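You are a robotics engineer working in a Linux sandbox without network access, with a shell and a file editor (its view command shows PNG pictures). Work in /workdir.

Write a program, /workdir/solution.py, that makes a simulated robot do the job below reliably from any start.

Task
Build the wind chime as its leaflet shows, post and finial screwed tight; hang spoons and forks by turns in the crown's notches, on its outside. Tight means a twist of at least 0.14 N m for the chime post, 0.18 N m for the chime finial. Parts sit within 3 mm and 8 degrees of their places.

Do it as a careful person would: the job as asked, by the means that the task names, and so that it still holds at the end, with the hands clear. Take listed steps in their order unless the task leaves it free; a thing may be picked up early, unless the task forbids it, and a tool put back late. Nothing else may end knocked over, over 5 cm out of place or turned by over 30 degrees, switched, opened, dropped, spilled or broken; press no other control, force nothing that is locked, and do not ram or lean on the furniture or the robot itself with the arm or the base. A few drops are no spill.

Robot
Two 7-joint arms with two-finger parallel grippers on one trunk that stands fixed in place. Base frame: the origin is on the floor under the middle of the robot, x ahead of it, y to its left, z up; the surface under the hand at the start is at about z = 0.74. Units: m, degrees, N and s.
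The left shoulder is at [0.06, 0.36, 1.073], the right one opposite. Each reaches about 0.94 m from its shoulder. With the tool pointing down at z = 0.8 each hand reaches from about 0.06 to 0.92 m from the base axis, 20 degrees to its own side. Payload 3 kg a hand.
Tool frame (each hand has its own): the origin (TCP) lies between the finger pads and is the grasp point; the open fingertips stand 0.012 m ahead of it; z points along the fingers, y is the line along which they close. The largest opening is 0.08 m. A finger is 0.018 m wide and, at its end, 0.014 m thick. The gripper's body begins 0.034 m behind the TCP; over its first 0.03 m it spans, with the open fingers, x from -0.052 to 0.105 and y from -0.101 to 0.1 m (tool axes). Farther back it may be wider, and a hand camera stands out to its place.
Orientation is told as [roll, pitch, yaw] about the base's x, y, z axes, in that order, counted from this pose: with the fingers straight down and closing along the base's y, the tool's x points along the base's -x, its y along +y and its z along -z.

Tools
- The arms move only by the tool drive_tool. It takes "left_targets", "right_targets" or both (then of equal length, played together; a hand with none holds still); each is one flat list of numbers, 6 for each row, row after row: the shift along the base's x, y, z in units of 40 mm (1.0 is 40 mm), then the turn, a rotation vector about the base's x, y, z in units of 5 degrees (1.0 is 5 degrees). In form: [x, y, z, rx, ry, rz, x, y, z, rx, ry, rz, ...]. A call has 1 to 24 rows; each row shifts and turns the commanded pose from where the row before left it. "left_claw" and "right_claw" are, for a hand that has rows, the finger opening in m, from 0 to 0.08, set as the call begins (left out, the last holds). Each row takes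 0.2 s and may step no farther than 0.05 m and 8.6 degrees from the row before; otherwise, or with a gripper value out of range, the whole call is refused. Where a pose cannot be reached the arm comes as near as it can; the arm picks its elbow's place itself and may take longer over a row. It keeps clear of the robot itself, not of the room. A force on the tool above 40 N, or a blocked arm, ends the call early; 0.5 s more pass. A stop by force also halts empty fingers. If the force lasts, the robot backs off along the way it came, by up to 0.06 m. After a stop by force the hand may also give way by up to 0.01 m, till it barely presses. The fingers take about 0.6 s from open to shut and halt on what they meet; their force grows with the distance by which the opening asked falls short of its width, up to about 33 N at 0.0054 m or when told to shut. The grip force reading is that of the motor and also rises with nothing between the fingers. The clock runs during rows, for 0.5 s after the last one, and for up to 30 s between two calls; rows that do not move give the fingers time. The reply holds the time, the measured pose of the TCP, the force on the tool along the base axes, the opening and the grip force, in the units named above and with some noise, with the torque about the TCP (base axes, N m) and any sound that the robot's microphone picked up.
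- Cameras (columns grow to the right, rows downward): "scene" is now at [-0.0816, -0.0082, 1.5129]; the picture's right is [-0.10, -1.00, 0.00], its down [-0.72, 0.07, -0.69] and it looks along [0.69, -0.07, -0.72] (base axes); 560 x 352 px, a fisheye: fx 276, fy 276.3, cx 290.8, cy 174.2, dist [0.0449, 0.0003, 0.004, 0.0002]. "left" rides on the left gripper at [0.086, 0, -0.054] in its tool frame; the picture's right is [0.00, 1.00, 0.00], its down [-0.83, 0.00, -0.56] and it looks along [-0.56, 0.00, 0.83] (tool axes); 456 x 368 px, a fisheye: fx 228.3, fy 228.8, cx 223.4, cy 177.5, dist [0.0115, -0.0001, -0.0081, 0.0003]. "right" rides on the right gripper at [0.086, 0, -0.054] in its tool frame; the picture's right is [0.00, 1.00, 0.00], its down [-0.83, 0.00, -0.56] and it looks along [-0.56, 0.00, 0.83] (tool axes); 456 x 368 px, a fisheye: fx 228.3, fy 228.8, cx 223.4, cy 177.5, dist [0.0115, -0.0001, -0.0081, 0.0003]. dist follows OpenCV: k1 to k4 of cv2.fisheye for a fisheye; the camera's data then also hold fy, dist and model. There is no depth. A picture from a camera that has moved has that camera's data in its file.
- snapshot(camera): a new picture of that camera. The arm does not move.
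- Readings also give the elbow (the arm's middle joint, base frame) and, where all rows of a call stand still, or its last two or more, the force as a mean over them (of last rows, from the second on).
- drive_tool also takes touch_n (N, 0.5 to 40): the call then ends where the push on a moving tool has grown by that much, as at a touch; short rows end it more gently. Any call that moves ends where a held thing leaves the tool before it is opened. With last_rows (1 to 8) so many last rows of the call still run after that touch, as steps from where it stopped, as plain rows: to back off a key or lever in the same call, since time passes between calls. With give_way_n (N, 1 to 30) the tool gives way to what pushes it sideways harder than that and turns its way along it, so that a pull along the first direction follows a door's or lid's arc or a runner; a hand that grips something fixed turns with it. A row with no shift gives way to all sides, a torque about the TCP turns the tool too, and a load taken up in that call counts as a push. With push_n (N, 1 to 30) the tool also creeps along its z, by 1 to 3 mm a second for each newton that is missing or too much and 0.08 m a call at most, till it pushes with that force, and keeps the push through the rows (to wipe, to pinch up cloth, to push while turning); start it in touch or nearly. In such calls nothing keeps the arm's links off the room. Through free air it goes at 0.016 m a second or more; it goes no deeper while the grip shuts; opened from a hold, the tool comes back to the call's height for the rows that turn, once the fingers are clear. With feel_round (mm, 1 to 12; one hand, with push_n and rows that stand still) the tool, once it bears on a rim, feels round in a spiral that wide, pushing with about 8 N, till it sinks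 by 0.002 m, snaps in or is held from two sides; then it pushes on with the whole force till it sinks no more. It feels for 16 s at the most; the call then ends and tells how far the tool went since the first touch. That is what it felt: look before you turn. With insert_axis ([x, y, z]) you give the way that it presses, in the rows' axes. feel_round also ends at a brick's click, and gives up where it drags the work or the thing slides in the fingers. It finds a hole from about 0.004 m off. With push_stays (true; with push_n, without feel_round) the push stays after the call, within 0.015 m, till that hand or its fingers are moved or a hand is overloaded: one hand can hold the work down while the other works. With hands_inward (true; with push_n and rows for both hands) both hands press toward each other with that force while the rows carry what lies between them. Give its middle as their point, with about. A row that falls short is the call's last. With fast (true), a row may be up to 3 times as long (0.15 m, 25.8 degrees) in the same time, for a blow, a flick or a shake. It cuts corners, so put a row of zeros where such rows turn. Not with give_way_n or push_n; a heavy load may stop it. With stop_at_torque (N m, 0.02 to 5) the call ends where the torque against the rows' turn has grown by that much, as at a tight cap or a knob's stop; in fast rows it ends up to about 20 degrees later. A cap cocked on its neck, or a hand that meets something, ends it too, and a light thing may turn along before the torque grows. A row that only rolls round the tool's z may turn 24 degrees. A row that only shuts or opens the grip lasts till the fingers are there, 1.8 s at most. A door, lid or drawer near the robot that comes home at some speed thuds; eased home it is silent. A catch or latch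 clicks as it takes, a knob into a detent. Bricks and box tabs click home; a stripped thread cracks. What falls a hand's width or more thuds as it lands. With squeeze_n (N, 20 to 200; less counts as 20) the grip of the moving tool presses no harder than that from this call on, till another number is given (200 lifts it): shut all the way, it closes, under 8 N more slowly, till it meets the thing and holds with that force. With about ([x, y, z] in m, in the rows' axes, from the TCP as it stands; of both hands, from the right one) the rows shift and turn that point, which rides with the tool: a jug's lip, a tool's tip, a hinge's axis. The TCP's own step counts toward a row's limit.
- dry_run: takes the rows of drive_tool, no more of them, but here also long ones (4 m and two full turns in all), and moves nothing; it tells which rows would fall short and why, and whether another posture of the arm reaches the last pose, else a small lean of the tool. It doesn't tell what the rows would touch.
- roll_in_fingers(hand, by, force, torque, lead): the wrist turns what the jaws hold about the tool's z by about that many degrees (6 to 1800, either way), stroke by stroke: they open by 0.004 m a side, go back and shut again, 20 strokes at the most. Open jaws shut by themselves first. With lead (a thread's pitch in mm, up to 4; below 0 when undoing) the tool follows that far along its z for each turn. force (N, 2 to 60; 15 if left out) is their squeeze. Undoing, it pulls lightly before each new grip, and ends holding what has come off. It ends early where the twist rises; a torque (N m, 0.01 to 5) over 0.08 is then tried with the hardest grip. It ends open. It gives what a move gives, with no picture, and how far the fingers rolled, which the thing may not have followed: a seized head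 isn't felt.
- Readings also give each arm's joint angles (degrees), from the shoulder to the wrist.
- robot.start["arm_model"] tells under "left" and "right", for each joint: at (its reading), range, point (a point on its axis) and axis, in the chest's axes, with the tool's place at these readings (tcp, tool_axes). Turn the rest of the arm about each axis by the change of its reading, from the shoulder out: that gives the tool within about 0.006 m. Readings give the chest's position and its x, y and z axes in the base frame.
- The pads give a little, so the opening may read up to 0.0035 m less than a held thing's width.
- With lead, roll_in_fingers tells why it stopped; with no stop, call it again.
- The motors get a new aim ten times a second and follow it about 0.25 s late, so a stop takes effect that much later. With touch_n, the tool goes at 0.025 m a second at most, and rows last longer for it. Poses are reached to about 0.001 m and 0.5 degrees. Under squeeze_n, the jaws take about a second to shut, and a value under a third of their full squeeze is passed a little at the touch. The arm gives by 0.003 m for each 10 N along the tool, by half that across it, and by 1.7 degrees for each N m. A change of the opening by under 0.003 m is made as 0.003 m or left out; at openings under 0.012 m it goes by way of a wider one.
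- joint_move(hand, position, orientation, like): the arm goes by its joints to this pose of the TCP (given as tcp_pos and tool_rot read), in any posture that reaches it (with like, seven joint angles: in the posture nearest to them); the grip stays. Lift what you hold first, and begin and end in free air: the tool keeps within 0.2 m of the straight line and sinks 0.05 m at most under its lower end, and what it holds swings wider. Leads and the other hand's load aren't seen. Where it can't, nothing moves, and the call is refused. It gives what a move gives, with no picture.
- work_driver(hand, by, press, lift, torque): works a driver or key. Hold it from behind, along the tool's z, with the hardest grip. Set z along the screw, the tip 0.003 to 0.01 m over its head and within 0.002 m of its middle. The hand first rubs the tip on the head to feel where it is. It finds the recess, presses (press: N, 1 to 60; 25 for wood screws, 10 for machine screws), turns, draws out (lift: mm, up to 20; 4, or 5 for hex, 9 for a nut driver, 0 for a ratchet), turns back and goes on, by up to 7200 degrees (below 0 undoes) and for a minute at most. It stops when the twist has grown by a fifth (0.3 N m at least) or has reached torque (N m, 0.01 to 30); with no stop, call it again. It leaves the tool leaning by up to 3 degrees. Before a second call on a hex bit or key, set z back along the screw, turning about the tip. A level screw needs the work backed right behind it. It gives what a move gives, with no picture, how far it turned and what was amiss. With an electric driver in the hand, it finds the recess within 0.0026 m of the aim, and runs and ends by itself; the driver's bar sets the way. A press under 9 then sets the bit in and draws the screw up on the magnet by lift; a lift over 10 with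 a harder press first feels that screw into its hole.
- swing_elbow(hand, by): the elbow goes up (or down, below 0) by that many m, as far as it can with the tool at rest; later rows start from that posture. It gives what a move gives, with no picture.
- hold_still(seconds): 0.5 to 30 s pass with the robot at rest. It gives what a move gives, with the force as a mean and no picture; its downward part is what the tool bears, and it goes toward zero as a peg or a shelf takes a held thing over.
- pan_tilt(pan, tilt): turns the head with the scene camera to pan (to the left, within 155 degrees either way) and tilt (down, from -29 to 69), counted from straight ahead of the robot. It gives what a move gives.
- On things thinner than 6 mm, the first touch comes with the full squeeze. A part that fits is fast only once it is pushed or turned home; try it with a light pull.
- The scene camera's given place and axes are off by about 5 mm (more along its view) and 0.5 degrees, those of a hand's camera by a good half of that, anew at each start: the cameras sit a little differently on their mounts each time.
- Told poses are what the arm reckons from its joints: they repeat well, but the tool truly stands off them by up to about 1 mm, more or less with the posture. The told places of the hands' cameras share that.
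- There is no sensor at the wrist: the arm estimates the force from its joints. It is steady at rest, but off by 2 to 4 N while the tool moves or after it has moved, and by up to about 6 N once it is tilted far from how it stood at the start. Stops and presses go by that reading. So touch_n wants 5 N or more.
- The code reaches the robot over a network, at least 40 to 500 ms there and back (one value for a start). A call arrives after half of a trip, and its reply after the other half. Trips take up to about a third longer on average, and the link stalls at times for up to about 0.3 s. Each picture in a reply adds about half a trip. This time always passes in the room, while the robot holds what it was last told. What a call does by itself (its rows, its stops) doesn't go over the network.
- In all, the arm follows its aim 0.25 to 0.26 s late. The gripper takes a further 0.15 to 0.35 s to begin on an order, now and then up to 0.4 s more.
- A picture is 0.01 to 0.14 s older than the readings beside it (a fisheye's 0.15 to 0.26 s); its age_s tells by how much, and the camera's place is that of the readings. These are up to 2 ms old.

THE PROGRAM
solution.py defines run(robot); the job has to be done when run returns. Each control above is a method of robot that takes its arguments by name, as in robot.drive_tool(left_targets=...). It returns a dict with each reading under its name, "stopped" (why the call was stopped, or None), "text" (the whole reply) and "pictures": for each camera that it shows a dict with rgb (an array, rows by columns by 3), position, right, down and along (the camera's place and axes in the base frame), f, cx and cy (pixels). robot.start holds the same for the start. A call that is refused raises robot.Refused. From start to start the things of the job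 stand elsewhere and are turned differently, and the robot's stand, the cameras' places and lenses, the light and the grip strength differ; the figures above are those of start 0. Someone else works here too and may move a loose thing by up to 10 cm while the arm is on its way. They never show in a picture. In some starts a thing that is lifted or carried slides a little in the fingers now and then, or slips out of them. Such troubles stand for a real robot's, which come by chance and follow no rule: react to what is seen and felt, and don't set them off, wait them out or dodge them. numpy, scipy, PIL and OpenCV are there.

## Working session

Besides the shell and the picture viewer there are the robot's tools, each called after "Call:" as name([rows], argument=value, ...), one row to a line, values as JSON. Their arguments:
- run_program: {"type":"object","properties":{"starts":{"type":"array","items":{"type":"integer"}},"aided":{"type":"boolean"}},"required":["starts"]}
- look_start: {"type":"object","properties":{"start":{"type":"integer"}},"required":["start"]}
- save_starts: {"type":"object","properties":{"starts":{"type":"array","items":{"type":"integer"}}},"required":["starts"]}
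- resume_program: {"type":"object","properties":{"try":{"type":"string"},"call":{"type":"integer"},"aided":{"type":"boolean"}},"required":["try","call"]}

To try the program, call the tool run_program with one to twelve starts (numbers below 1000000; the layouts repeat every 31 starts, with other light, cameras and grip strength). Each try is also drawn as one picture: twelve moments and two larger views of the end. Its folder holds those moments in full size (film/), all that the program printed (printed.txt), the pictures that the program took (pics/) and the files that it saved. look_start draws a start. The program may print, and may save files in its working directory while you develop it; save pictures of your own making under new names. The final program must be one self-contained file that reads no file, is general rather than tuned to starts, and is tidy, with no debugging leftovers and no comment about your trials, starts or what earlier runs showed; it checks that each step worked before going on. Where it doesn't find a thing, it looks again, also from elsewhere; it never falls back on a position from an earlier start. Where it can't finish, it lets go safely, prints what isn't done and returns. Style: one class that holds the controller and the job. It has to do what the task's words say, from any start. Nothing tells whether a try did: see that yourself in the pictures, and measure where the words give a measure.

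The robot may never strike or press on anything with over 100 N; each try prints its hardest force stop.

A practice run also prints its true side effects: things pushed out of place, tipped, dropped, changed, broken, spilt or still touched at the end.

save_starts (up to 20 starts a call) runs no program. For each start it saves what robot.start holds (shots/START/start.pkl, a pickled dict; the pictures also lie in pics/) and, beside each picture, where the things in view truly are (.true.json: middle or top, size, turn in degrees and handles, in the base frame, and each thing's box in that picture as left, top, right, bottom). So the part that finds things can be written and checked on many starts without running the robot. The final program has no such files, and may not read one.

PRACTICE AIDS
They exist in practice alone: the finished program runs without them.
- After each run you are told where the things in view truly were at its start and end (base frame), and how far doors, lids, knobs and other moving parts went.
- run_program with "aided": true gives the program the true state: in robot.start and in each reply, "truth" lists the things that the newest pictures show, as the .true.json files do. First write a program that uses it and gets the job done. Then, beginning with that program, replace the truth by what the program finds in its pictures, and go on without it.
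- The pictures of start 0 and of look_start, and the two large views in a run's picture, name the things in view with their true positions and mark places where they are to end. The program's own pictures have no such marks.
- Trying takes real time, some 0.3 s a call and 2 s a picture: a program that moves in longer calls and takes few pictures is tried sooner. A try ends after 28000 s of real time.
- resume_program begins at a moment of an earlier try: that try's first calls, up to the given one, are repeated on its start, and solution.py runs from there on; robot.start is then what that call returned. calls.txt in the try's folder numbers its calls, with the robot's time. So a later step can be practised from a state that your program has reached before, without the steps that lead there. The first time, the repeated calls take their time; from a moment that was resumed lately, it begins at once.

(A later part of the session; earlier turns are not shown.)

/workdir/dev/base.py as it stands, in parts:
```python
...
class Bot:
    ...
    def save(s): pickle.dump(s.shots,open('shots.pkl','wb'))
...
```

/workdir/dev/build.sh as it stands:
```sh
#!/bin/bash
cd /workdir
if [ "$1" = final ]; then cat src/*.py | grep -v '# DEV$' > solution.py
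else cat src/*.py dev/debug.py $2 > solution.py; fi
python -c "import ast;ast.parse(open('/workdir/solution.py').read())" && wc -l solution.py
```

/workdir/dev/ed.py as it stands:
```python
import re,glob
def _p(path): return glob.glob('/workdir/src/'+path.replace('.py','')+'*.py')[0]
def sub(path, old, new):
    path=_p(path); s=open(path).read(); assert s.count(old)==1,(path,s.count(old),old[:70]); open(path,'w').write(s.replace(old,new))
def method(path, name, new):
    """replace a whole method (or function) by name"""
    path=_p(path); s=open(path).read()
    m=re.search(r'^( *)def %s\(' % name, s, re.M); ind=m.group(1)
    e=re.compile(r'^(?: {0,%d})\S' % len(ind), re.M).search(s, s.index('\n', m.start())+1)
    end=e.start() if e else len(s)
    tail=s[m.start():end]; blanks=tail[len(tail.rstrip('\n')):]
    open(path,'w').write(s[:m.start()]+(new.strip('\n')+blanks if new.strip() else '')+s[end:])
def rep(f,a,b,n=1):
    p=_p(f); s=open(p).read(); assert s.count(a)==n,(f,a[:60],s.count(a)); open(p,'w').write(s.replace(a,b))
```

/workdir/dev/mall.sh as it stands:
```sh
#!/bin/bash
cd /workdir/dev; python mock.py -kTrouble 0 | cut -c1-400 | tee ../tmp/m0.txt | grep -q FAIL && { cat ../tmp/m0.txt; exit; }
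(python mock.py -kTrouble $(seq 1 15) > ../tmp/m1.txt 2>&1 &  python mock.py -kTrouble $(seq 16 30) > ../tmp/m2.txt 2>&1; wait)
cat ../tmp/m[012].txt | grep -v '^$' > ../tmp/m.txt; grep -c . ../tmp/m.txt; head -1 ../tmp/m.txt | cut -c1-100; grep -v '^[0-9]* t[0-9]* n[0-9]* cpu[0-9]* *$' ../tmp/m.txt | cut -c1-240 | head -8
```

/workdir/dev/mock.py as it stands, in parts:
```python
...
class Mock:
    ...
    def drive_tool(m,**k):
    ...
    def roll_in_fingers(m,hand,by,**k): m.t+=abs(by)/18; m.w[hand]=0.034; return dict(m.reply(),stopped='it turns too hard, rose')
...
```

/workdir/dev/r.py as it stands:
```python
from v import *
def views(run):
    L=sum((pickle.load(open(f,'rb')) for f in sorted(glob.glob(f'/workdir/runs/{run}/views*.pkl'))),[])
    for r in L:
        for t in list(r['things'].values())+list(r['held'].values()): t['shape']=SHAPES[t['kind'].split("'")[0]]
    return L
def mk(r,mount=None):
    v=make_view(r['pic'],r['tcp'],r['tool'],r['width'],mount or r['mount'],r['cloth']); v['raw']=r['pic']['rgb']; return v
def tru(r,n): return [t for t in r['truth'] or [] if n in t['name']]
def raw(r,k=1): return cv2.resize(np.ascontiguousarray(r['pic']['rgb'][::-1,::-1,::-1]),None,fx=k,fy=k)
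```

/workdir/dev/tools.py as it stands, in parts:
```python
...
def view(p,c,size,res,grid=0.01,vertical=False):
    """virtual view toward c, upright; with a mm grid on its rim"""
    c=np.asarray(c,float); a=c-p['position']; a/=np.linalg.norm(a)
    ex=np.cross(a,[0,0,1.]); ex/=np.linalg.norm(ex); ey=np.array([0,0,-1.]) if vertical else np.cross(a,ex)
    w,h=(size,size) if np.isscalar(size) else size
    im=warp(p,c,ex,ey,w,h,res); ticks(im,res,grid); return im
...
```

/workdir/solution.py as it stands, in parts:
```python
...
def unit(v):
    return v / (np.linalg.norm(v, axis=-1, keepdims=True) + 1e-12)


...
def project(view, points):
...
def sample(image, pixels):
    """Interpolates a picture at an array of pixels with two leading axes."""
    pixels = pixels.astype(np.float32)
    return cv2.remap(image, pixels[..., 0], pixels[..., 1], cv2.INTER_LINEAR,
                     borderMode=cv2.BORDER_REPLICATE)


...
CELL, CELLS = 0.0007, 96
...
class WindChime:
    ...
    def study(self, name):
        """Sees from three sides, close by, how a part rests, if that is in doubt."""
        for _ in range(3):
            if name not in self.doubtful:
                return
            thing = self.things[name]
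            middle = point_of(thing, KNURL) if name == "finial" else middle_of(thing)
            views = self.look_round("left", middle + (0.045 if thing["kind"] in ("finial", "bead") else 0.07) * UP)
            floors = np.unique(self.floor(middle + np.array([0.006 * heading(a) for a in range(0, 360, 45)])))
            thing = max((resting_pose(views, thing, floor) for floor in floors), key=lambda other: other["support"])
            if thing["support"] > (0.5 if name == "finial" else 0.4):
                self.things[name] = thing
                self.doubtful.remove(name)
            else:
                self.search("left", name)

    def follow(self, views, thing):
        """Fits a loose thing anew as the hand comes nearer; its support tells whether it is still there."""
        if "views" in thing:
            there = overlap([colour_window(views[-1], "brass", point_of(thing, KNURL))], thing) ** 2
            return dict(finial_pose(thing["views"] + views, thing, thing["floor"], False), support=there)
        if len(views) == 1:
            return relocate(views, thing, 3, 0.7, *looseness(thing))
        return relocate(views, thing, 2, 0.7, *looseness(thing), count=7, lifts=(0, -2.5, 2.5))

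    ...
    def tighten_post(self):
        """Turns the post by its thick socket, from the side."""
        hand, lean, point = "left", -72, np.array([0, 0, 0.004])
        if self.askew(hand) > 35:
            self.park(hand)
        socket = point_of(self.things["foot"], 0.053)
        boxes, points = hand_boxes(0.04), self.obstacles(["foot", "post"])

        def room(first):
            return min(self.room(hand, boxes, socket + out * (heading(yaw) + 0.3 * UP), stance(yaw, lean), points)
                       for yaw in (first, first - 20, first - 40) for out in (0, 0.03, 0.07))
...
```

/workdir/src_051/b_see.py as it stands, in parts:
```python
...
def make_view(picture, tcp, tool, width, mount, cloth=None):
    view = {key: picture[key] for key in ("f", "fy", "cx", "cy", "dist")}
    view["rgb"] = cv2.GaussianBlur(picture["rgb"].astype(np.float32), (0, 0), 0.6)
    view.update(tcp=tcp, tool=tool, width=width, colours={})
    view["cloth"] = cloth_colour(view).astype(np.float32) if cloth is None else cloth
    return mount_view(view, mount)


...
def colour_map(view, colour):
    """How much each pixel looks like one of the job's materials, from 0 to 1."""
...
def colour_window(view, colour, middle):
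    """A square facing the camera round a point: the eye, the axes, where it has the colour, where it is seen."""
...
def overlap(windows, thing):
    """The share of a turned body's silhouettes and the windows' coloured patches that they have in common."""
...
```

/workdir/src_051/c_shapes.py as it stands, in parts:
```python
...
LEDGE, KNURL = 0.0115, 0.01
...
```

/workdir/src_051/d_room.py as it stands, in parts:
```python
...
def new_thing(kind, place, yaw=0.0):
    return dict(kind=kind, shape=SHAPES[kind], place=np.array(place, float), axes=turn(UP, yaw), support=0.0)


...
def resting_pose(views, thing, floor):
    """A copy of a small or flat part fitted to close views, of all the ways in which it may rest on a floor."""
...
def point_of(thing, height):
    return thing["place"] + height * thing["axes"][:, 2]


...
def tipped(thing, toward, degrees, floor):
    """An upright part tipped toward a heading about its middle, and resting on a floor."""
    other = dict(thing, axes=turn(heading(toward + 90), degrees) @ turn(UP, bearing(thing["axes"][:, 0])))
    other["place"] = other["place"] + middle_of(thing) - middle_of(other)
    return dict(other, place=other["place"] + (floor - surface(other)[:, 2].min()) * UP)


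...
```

```bash
cd /workdir; cat > tmp/probe.py <<'E'


def run(robot):
    def show(r):
        print("stopped:", r["stopped"], "| grip", r["left_grip_force"], "| width", r["left_width"])
    show(robot.start)
    show(robot.drive_tool(left_targets=[0] * 30, left_claw=0))
    show(robot.drive_tool(left_targets=[0] * 30, left_claw=0.04))
    show(robot.roll_in_fingers(hand="left", by=180, force=15, lead=1.25))
    for torque in (0.2, 0.25, 0.3):
        print(torque, end=" "); show(robot.roll_in_fingers(hand="left", by=90, force=15, lead=1.25, torque=torque))
E
cat tmp/final_051.py tmp/probe.py > solution.py
for f in runs/04[2-5]*/log.txt; do g=$(grep -a -B6 -m1 "^twist" $f | grep -a " hold" | head -1 | sed 's/.* w \([0-9.]*\) \([0-9.]*\) q.*/\2/'); echo "$g N: $(grep -a '^twist' $f | awk '{printf "%.2f ",$2}') / $(grep -a -o 'at about [0-9.]* N m' $f | awk '{printf "%s ",$3}')"; done | sort -n | head -36
```

```text
 N:  / 
 N: -0.01 0.40  / 
 N: -0.02 0.05 0.17  / 0.25 
 N: -0.15 0.31  / 
 N: 0.05 0.19  / 0.34 
 N: 0.07 0.06 0.17  / 0.29 
 N: 0.09 0.22  / 0.33 
 N: 0.14 0.04 0.25  / 0.31 
 N: 0.14 0.13 0.20  / 0.35 
 N: 0.16 0.13 -0.06 0.08  / 0.39 
 N: 0.16 0.24  / 0.53 
 N: 0.16 0.34  / 0.32 
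 N: 0.17 0.18  / 0.37 
 N: 0.17 0.38  / 0.43 
 N: 0.18 0.14  / 0.35 
 N: 0.18 0.21  / 0.29 
 N: 0.18 0.26  / 0.42 
 N: 0.19 0.21  / 0.38 
 N: 0.19 0.22  / 0.36 
 N: 0.19 0.22  / 0.39 
 N: 0.19 0.32  / 
 N: 0.19 0.35  / 0.38 
 N: 0.20 0.15  / 0.30 
 N: 0.20 0.28  / 0.32 
 N: 0.20 0.28  / 0.42 
 N: 0.21 0.15  / 0.41 
 N: 0.22 0.23  / 0.41 
 N: 0.22 0.24  / 0.35 
 N: 0.23 0.31  / 0.39 
 N: 0.24 0.07  / 0.38 
 N: 0.29 0.17  / 0.41 
 N: 0.30 0.16  / 0.38 
 N: 0.31 0.12  / 0.45 
 N: 0.36 0.04  / 0.38 
 N: 0.40 0.08  / 0.26 
 N: 0.41 0.28  / 0.40 
```

Call:
resume_program(try="051_start109", call=560)

```text
start 109: the program ran to its end; ended at 1266 s after 6 calls; force stops 0; side effects: none; picture: runs/053_start109/film.png
truly, at the start (base frame, m): chime foot middle [0.758, -0.068, 0.757], turned -77.0 degrees; clapper disc middle [0.64, 0.245, 0.756], turned -90.0 degrees; copper tube middle [0.775, 0.265, 0.783], turned -90.0 degrees; chime bead middle [0.568, 0.306, 0.75], turned -124.0 degrees; copper crown middle [0.8, 0.14, 0.757], turned -90.0 degrees; chime bead middle [0.717, 0.359, 0.75], turned -32.0 degrees; chime dome middle [0.659, 0.128, 0.761], turned -123.0 degrees; chime spoon middle [0.656, -0.261, 0.831], turned -90.0 degrees; chime fork middle [0.736, -0.289, 0.831], turned -90.0 degrees; chime spoon middle [0.656, -0.315, 0.831], turned -90.0 degrees; chime fork middle [0.737, -0.343, 0.831], turned -90.0 degrees; chime spoon middle [0.657, -0.369, 0.831], turned -90.0 degrees; chime fork middle [0.737, -0.397, 0.831], turned -90.0 degrees; chime spoon middle [0.657, -0.423, 0.831], turned -90.0 degrees; chime fork middle [0.737, -0.451, 0.831], turned -90.0 degrees; chime post middle [0.845, 0.265, 0.864], turned -90.0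 degrees
truly, at the end (base frame, m): chime foot middle [0.608, -0.033, 0.757], turned -75.0 degrees; clapper disc middle [0.608, -0.034, 0.82], turned -180.0 degrees; copper tube middle [0.608, -0.034, 0.863], turned -168.0 degrees; chime bead middle [0.609, -0.033, 0.946], turned -141.0 degrees; copper crown middle [0.609, -0.034, 0.927], turned -108.0 degrees; chime bead middle [0.609, -0.033, 0.908], turned -31.0 degrees; chime dome middle [0.608, -0.033, 0.969], turned 160.0 degrees; chime spoon middle [0.656, -0.261, 0.831], turned -90.0 degrees; chime fork middle [0.736, -0.289, 0.831], turned -90.0 degrees; chime spoon middle [0.656, -0.315, 0.831], turned -90.0 degrees; chime fork middle [0.737, -0.343, 0.831], turned -90.0 degrees; chime spoon middle [0.657, -0.369, 0.831], turned -90.0 degrees; chime fork middle [0.737, -0.397, 0.831], turned -90.0 degrees; chime spoon middle [0.657, -0.423, 0.831], turned -90.0 degrees; chime fork middle [0.737, -0.451, 0.831], turned -90.0 degrees; chime post middle [0.608, -0.033, 0.878], turned -121.0 degrees
stopped: the twist at the wrist rose to the torque asked for | grip 0.1 | width 0.0392
stopped: None | grip 22.4 | width 0.0252
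stopped: None | grip 0.1 | width 0.0402
stopped: None | grip 0.0 | width 0.0396
0.2 stopped: the twist at the wrist rose to the torque asked for | grip 0.0 | width 0.0402
0.25 stopped: None | grip 0.0 | width 0.0392
0.3 stopped: None | grip 0.1 | width 0.0396
```

```bash
cd /workdir; cp tmp/final_051.py solution.py; python - <<E
from PIL import Image, ImageDraw
o=Image.new('RGB',(4*330,2*300))
for i,n in enumerate((503,507,510,512,529,565,616,618)):
    im=Image.open('/workdir/runs/051_start107/pics/%d_left.png'%n).crop((110,130,340,339)).resize((330,300),Image.BICUBIC); ImageDraw.Draw(im).text((3,3),str(n),fill=(255,255,0)); o.paste(im,(330*(i%4),300*(i//4)))
o.save('/workdir/tmp/a.png')
E
```

```text
(no output)
```

View /workdir/tmp/a.png

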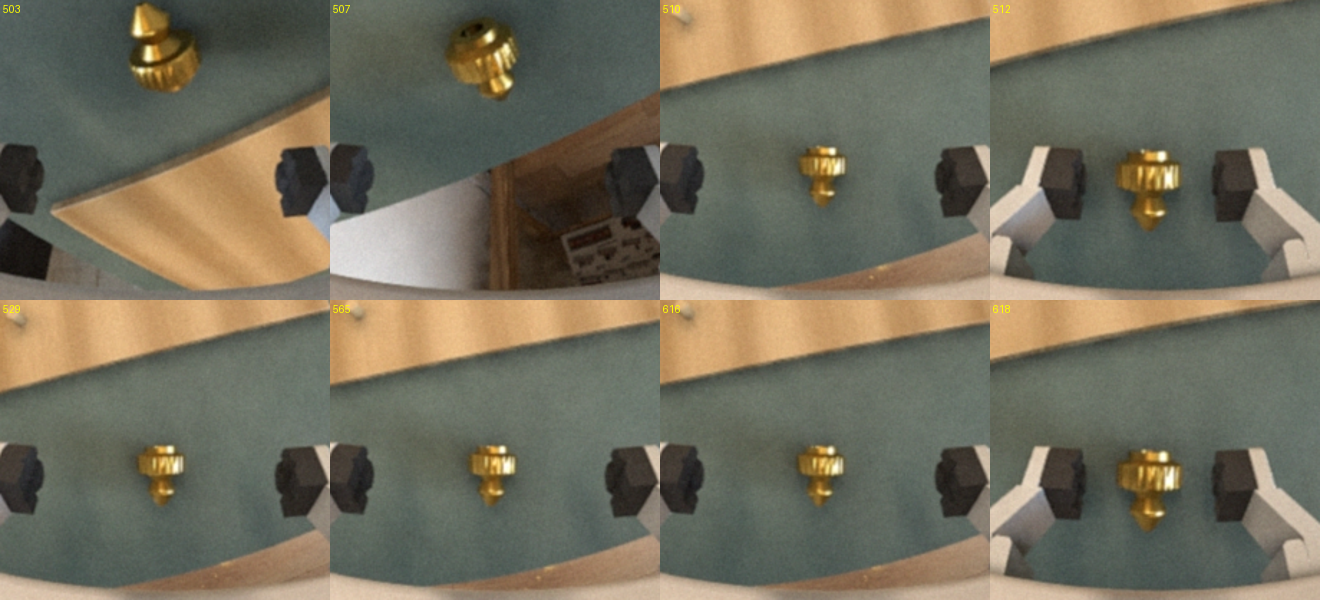

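```bash
cd /workdir/dev; cat > t133.py <<'E'
import sys,json,glob,os; sys.path.insert(0,'/workdir'); 
from r import *
from PIL import Image
def load(run,n,width,cloth=None):
    d=json.load(open('/workdir/runs/%s/pics/%d_left.json'%(run,n))); d['rgb']=np.array(Image.open('/workdir/runs/%s/pics/%d_left.png'%(run,n)).convert('RGB'))
    M=Rotation.from_matrix(np.array([[0,1,0],[-.83,0,-.56],[-.56,0,.83]])).as_matrix(); A=Rotation.from_matrix(np.array([d['right'],d['down'],d['along']])).as_matrix()
    tool=(M.T@A).T; m=np.array([.086,0,-.054]); tcp=np.array(d['position'])-tool@m
    return make_view(d,tcp,tool,width,[m,M],cloth)
if __name__=='__main__':
    run='051_start107'; cloth=np.median([load(run,n,.08)['cloth'] for n in (13,16,20)],axis=0); print(np.exp(cloth))
    V=[load(run,n,.08,cloth) for n in (503,505,507)]
    f=resting_pose(V,tipped(new_thing('finial',(.745,.435,.74)),0,0,.74),.74)
    f=resting_pose(V,f,.74); print(f['pose'],f['support'])
    ims=[]
    for n,w in ((503,.08),(507,.08),(510,.08),(512,.042),(529,.08),(565,.08),(616,.08),(618,.042)):
        v=load(run,n,w,cloth); W=colour_window(v,'brass',point_of(f,KNURL)); print(n,round(overlap([W],f)**2,2),end='; ')
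        a=(v['rgb'].clip(0,255)*0+colour_map(v,'brass')[...,None]*255).astype(np.uint8)[130:339,110:340]
        ims.append(np.hstack([cv2.resize(a,(165,150)),cv2.resize((np.dstack([W[2],W[2],~W[3]])*255).astype(np.uint8),(165,150))]))
    cv2.imwrite('/workdir/tmp/a.png',np.vstack([np.hstack(ims[:4]),np.hstack(ims[4:])]))
E
python t133.py
```

```text
Traceback (most recent call last):
  File "/workdir/dev/t133.py", line 10, in <module>
    run='051_start107'; cloth=np.median([load(run,n,.08)['cloth'] for n in (13,16,20)],axis=0); print(np.exp(cloth))
                                         ~~~~^^^^^^^^^^^
  File "/workdir/dev/t133.py", line 5, in load
    d=json.load(open('/workdir/runs/%s/pics/%d_left.json'%(run,n))); d['rgb']=np.array(Image.open('/workdir/runs/%s/pics/%d_left.png'%(run,n)).convert('RGB'))
                ~~~~^^^^^^^^^^^^^^^^^^^^^^^^^^^^^^^^^^^^^^^^^^^^^^
FileNotFoundError: [Errno 2] No such file or directory: '/workdir/runs/051_start107/pics/13_left.json'
```

View /workdir/tmp/a.png

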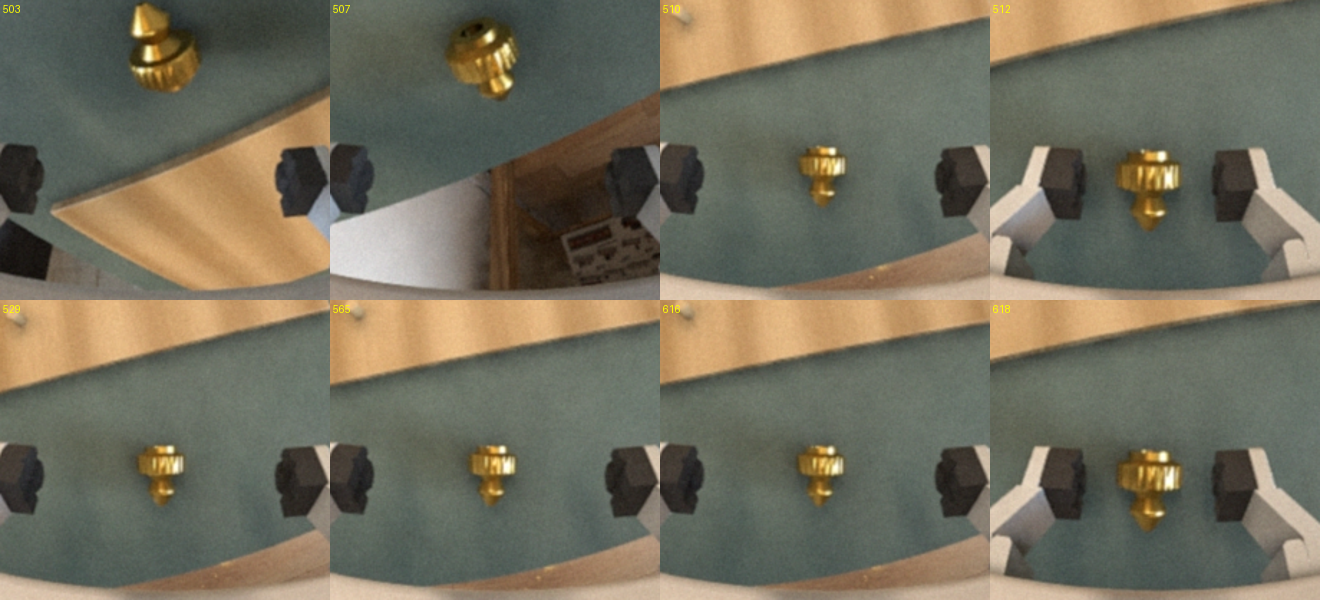

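```bash
cd /workdir/dev; sed -i 's/%d_left/%03d_left/g' t133.py; python t133.py
```

```text
[103.115  106.9666  91.5674]
[  0.7547   0.4278  74.8    118.    ] 0.4322382565082627
503 0.34; 507 0.36; 510 0.2; 512 0.21; 529 0.2; 565 0.19; 616 0.2; 618 0.22; 
```

View /workdir/tmp/a.png

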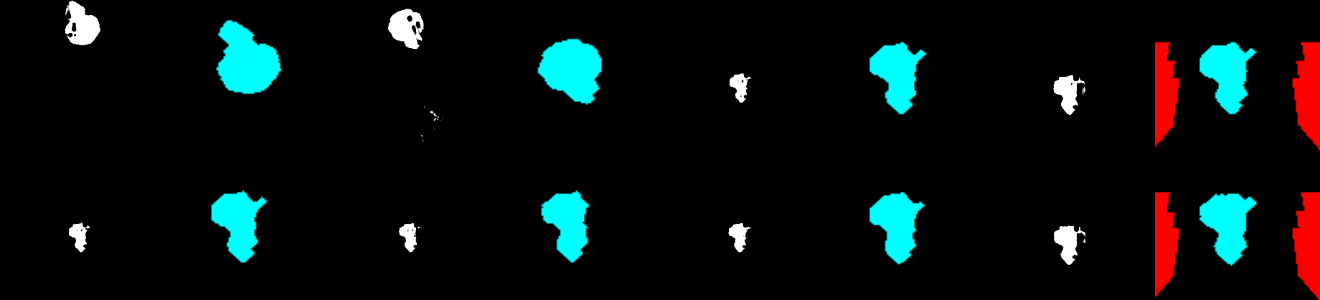

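```bash
cd /workdir/dev; cat r.py | head -40; cat > t134.py <<'E'
from t133 import *
run='051_start107'; cloth=np.median([load(run,n,.08)['cloth'] for n in (13,16,20)],axis=0)
v=load(run,512,.042,cloth); L=np.log(v['rgb']+4)-cloth
for x in range(196,246,3):
    r,g,b=L[252,x]; print(x,v['rgb'][252,x].round().astype(int).tolist(),'u%.2f v%.2f g%.2f'%(r-g,b-g,g),round(float(colour_map(v,'brass')[252,x]),1))
E
python t134.py; cd ..; for f in runs/04[2-5]*/log.txt; do grep -a "  close finial" $f | awk '{printf "%s ",$NF}'; echo -n "| "; done
```

```text
from v import *
def views(run):
    L=sum((pickle.load(open(f,'rb')) for f in sorted(glob.glob(f'/workdir/runs/{run}/views*.pkl'))),[])
    for r in L:
        for t in list(r['things'].values())+list(r['held'].values()): t['shape']=SHAPES[t['kind'].split("'")[0]]
    return L
def mk(r,mount=None):
    v=make_view(r['pic'],r['tcp'],r['tool'],r['width'],mount or r['mount'],r['cloth']); v['raw']=r['pic']['rgb']; return v
def tru(r,n): return [t for t in r['truth'] or [] if n in t['name']]
def raw(r,k=1): return cv2.resize(np.ascontiguousarray(r['pic']['rgb'][::-1,::-1,::-1]),None,fx=k,fy=k)
196 [79, 76, 57] u0.08 v-0.10 g-0.30 0.0
199 [99, 76, 35] u0.29 v-0.56 g-0.29 1.0
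202 [125, 95, 41] u0.31 v-0.63 g-0.08 1.0
205 [131, 99, 42] u0.31 v-0.64 g-0.04 1.0
208 [117, 86, 33] u0.34 v-0.72 g-0.18 1.0
211 [121, 86, 27] u0.36 v-0.91 g-0.17 1.0
214 [214, 170, 83] u0.26 v-0.53 g0.49 1.0
217 [133, 93, 25] u0.38 v-1.06 g-0.10 1.0
220 [215, 169, 74] u0.27 v-0.64 g0.48 1.0
223 [202, 159, 67] u0.27 v-0.67 g0.42 1.0
226 [192, 156, 74] u0.24 v-0.57 g0.41 1.0
229 [174, 142, 66] u0.23 v-0.59 g0.31 1.0
232 [237, 224, 189] u0.09 v-0.01 g0.76 0.0
235 [253, 250, 223] u0.05 v0.04 g0.87 0.0
238 [194, 177, 118] u0.12 v-0.24 g0.53 0.0
241 [137, 123, 71] u0.14 v-0.36 g0.17 1.0
244 [97, 95, 78] u0.05 v-0.04 g-0.07 0.0
0.5 0.61 0.62 0.52 0.54 0.6 | 0.54 0.58 0.62 0.52 0.58 0.59 0.59 0.67 0.64 0.58 0.65 0.61 | 0.59 0.65 0.67 0.58 0.63 0.59 | 0.62 0.61 0.59 0.48 0.52 0.57 | 0.66 0.59 0.62 0.58 0.52 0.56 | 0.57 0.57 0.62 0.48 0.53 0.55 | 0.62 0.63 0.6 0.54 0.55 0.54 | 0.54 0.58 0.63 0.51 0.58 0.56 | 0.61 0.62 0.6 0.48 0.52 0.56 0.52 0.54 0.57 | 0.61 0.57 0.57 0.56 0.56 0.58 | 0.63 0.65 0.67 0.56 0.61 0.59 | 0.64 0.63 0.56 0.49 0.53 0.56 | 0.63 0.68 0.69 0.59 0.58 0.62 0.57 0.62 0.61 | 0.56 0.57 0.54 0.56 0.61 0.46 0.51 0.58 | 0.61 0.62 0.67 0.56 0.58 0.61 | 0.59 0.59 0.62 0.52 0.58 0.57 | 0.06 0.57 0.57 0.59 0.54 0.55 0.57 | 0.61 0.65 0.63 0.57 0.56 0.6 | 0.6 0.63 0.65 | 0.59 0.61 0.59 0.61 0.61 0.59 0.49 0.53 0.56 | 0.59 0.63 0.63 0.54 0.57 0.56 0.55 0.59 0.56 | 0.58 0.62 0.61 | 0.62 0.66 0.69 0.58 0.66 0.62 0.62 0.64 0.67 | 0.59 0.61 0.63 0.51 0.56 0.58 0.54 0.61 0.59 0.49 0.55 0.53 0.62 0.63 0.63 | 0.64 0.6 0.58 0.61 0.62 0.58 | 0.63 0.62 0.6 0.53 0.57 0.59 | 0.58 0.59 0.58 0.56 0.59 0.61 | 0.57 0.59 0.56 0.58 0.55 0.47 0.5 0.53 | 0.65 0.65 0.67 0.58 0.62 0.59 | 0.64 0.63 0.63 0.54 0.57 0.59 | 0.64 0.61 0.61 | 0.65 0.67 0.63 0.52 0.54 0.57 | 0.47 0.52 0.55 | 0.56 0.61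 0.64 0.56 0.64 0.64 | 0.38 0.38 0.54 0.5 0.54 0.57 | 0.55 0.61 0.64 0.51 0.59 0.6 | 
```

```bash
cd /workdir; cat runs/0[34][0-9]_*/log.txt | grep -a "  study finial" | awk '{print int($NF*20)/20}' | sort -n | uniq -c | tr '\n' ';'; echo; cat runs/0[34][0-9]_*/log.txt | grep -a "  close finial" | awk '{print int($NF*20)/20}' | sort -n | uniq -c | tr '\n' ';'; echo; grep -a "  study finial" runs/0[34][0-9]_*/log.txt | awk '$NF<0.56' | cut -c6-120 | head -20
cd dev; cat > t135.py <<'E'
from r import *
import solution as S
old=colour_window
def new(view,colour,middle):
    eye,ax,mask,seen=old(view,colour,middle)
    along=unit(middle-view["eye"]); across=unit(np.cross(view["axes"][1],along)); axes=np.array([across,np.cross(along,across)])
    cells=middle+(np.stack(np.meshgrid(*[np.arange(CELLS)]*2),-1)-CELLS/2)*CELL@axes
    r,g,b=np.moveaxis(np.log(sample(view['rgb'],project(view,cells))+4)-view['cloth'],-1,0)
    gl=(g>0.45)&(r-g<0.14)
    return eye,ax,mask|(ndimage.binary_dilation(mask,iterations=6)&gl),seen
for run in sorted(os.path.basename(p) for p in glob.glob('/workdir/runs/04[35]_*'))[int(sys.argv[1])::2]:
    L=views(run); o=[]
    for r in L:
        if r['stage'].endswith('close_in left finial'):
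            v=mk(r); f=r['things']['finial']; m=point_of(f,KNURL)
            o.append('%.2f>%.2f'%(overlap([old(v,'brass',m)],f)**2,overlap([new(v,'brass',m)],f)**2))
    print(run[-2:],*o[::2])
E
(python t135.py 0 2>&1 | tail -11 & python t135.py 1 2>&1 | tail -11; wait)
```

```text
      7 0;      5 0.55;     36 0.6;     57 0.65;    131 0.7;     31 0.75;      3 0.8;
      3 0;      1 0.05;      3 0.35;      7 0.4;     28 0.45;    107 0.5;    253 0.55;    237 0.6;     55 0.65;
031_start14/log.txt:  study finial [0.668  0.0935 0.74  ] 0 0 0.0
031_start14/log.txt:  study finial [0.668  0.0935 0.74  ] 0 0 0.0
031_start14/log.txt:  study finial [0.668  0.0935 0.74  ] 0 0 0.0
031_start14/log.txt:  study finial [0.668  0.0935 0.74  ] 0 0 0.0
036_start56/log.txt:  study finial [0.6039 0.09   0.748 ] 0 0 0.0
043_start73/log.txt:  study finial [ 0.5952 -0.0832  0.74  ] 0 0 0.0
044_start88/log.txt:  study finial [ 0.6107 -0.0272  0.74  ] 0 0 0.0
Traceback (most recent call last):
  File "/workdir/dev/t135.py", line 11, in <module>
    for run in sorted(os.path.basename(p) for p in glob.glob('/workdir/runs/04[35]_*'))[int(sys.argv[1])::2]:
               ~~~~~~^^^^^^^^^^^^^^^^^^^^^^^^^^^^^^^^^^^^^^^^^^^^^^^^^^^^^^^^^^^^^^^^^^
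  File "/workdir/dev/t135.py", line 11, in <genexpr>
    for run in sorted(os.path.basename(p) for p in glob.glob('/workdir/runs/04[35]_*'))[int(sys.argv[1])::2]:
                      ^^
NameError: name 'os' is not defined. Did you forget to import 'os'?
Traceback (most recent call last):
  File "/workdir/dev/t135.py", line 11, in <module>
    for run in sorted(os.path.basename(p) for p in glob.glob('/workdir/runs/04[35]_*'))[int(sys.argv[1])::2]:
               ~~~~~~^^^^^^^^^^^^^^^^^^^^^^^^^^^^^^^^^^^^^^^^^^^^^^^^^^^^^^^^^^^^^^^^^^
  File "/workdir/dev/t135.py", line 11, in <genexpr>
    for run in sorted(os.path.basename(p) for p in glob.glob('/workdir/runs/04[35]_*'))[int(sys.argv[1])::2]:
                      ^^
NameError: name 'os' is not defined. Did you forget to import 'os'?
```

```bash
cd /workdir/dev; python - <<'E'
from ed import *
rep('e_robot','''point_of(thing, KNURL))], thing) ** 2
''','''point_of(thing, KNURL))], thing) ** 1.3
''')
rep('e_robot','''thing["support"] > (0.5 if name == "finial" else 0.4):''','''thing["support"] > 0.4:''')
rep('f_job','''        """Turns the post by its thick socket, from the side."""
''','''        """Turns the post by its thick socket, from the side, till the twist is felt or the fingers slip round it.

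        The arm feels this twist only roughly; the finial's, which the post has to bear too, is felt more closely.
        """
''')
E
cd ..; dev/build.sh dev; dev/mall.sh; dev/build.sh final; diff tmp/final_051.py solution.py | grep -c '^[<>]'; awk 'length>120' solution.py | wc -l; grep -n -i -E "DEV|open\(|pickle|truth|trial[s ]* *(run|show)|start [0-9]" solution.py | head; cp -r src src_054
```

```text
2368 solution.py
31
0 t1348 n485 cpu7  
2276 solution.py
9
0
```

```bash
cd /workdir; cat src/*.py | grep -v '# DEV$' | cmp - solution.py && echo "solution.py is the final build"; diff tmp/final_051.py solution.py | cut -c1-150; ls runs | tail -3
```

```text
solution.py is the final build
1247c1247
<             if thing["support"] > (0.5 if name == "finial" else 0.4):
---
>             if thing["support"] > 0.4:
1256c1256
<             there = overlap([colour_window(views[-1], "brass", point_of(thing, KNURL))], thing) ** 2
---
>             there = overlap([colour_window(views[-1], "brass", point_of(thing, KNURL))], thing) ** 1.3
1917c1917,1920
<         """Turns the post by its thick socket, from the side."""
---
>         """Turns the post by its thick socket, from the side, till the twist is felt or the fingers slip round it.
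> 
>         The arm feels this twist only roughly; the finial's, which the post has to bear too, is felt more closely.
>         """
051_start114
052_start109
053_start109
```

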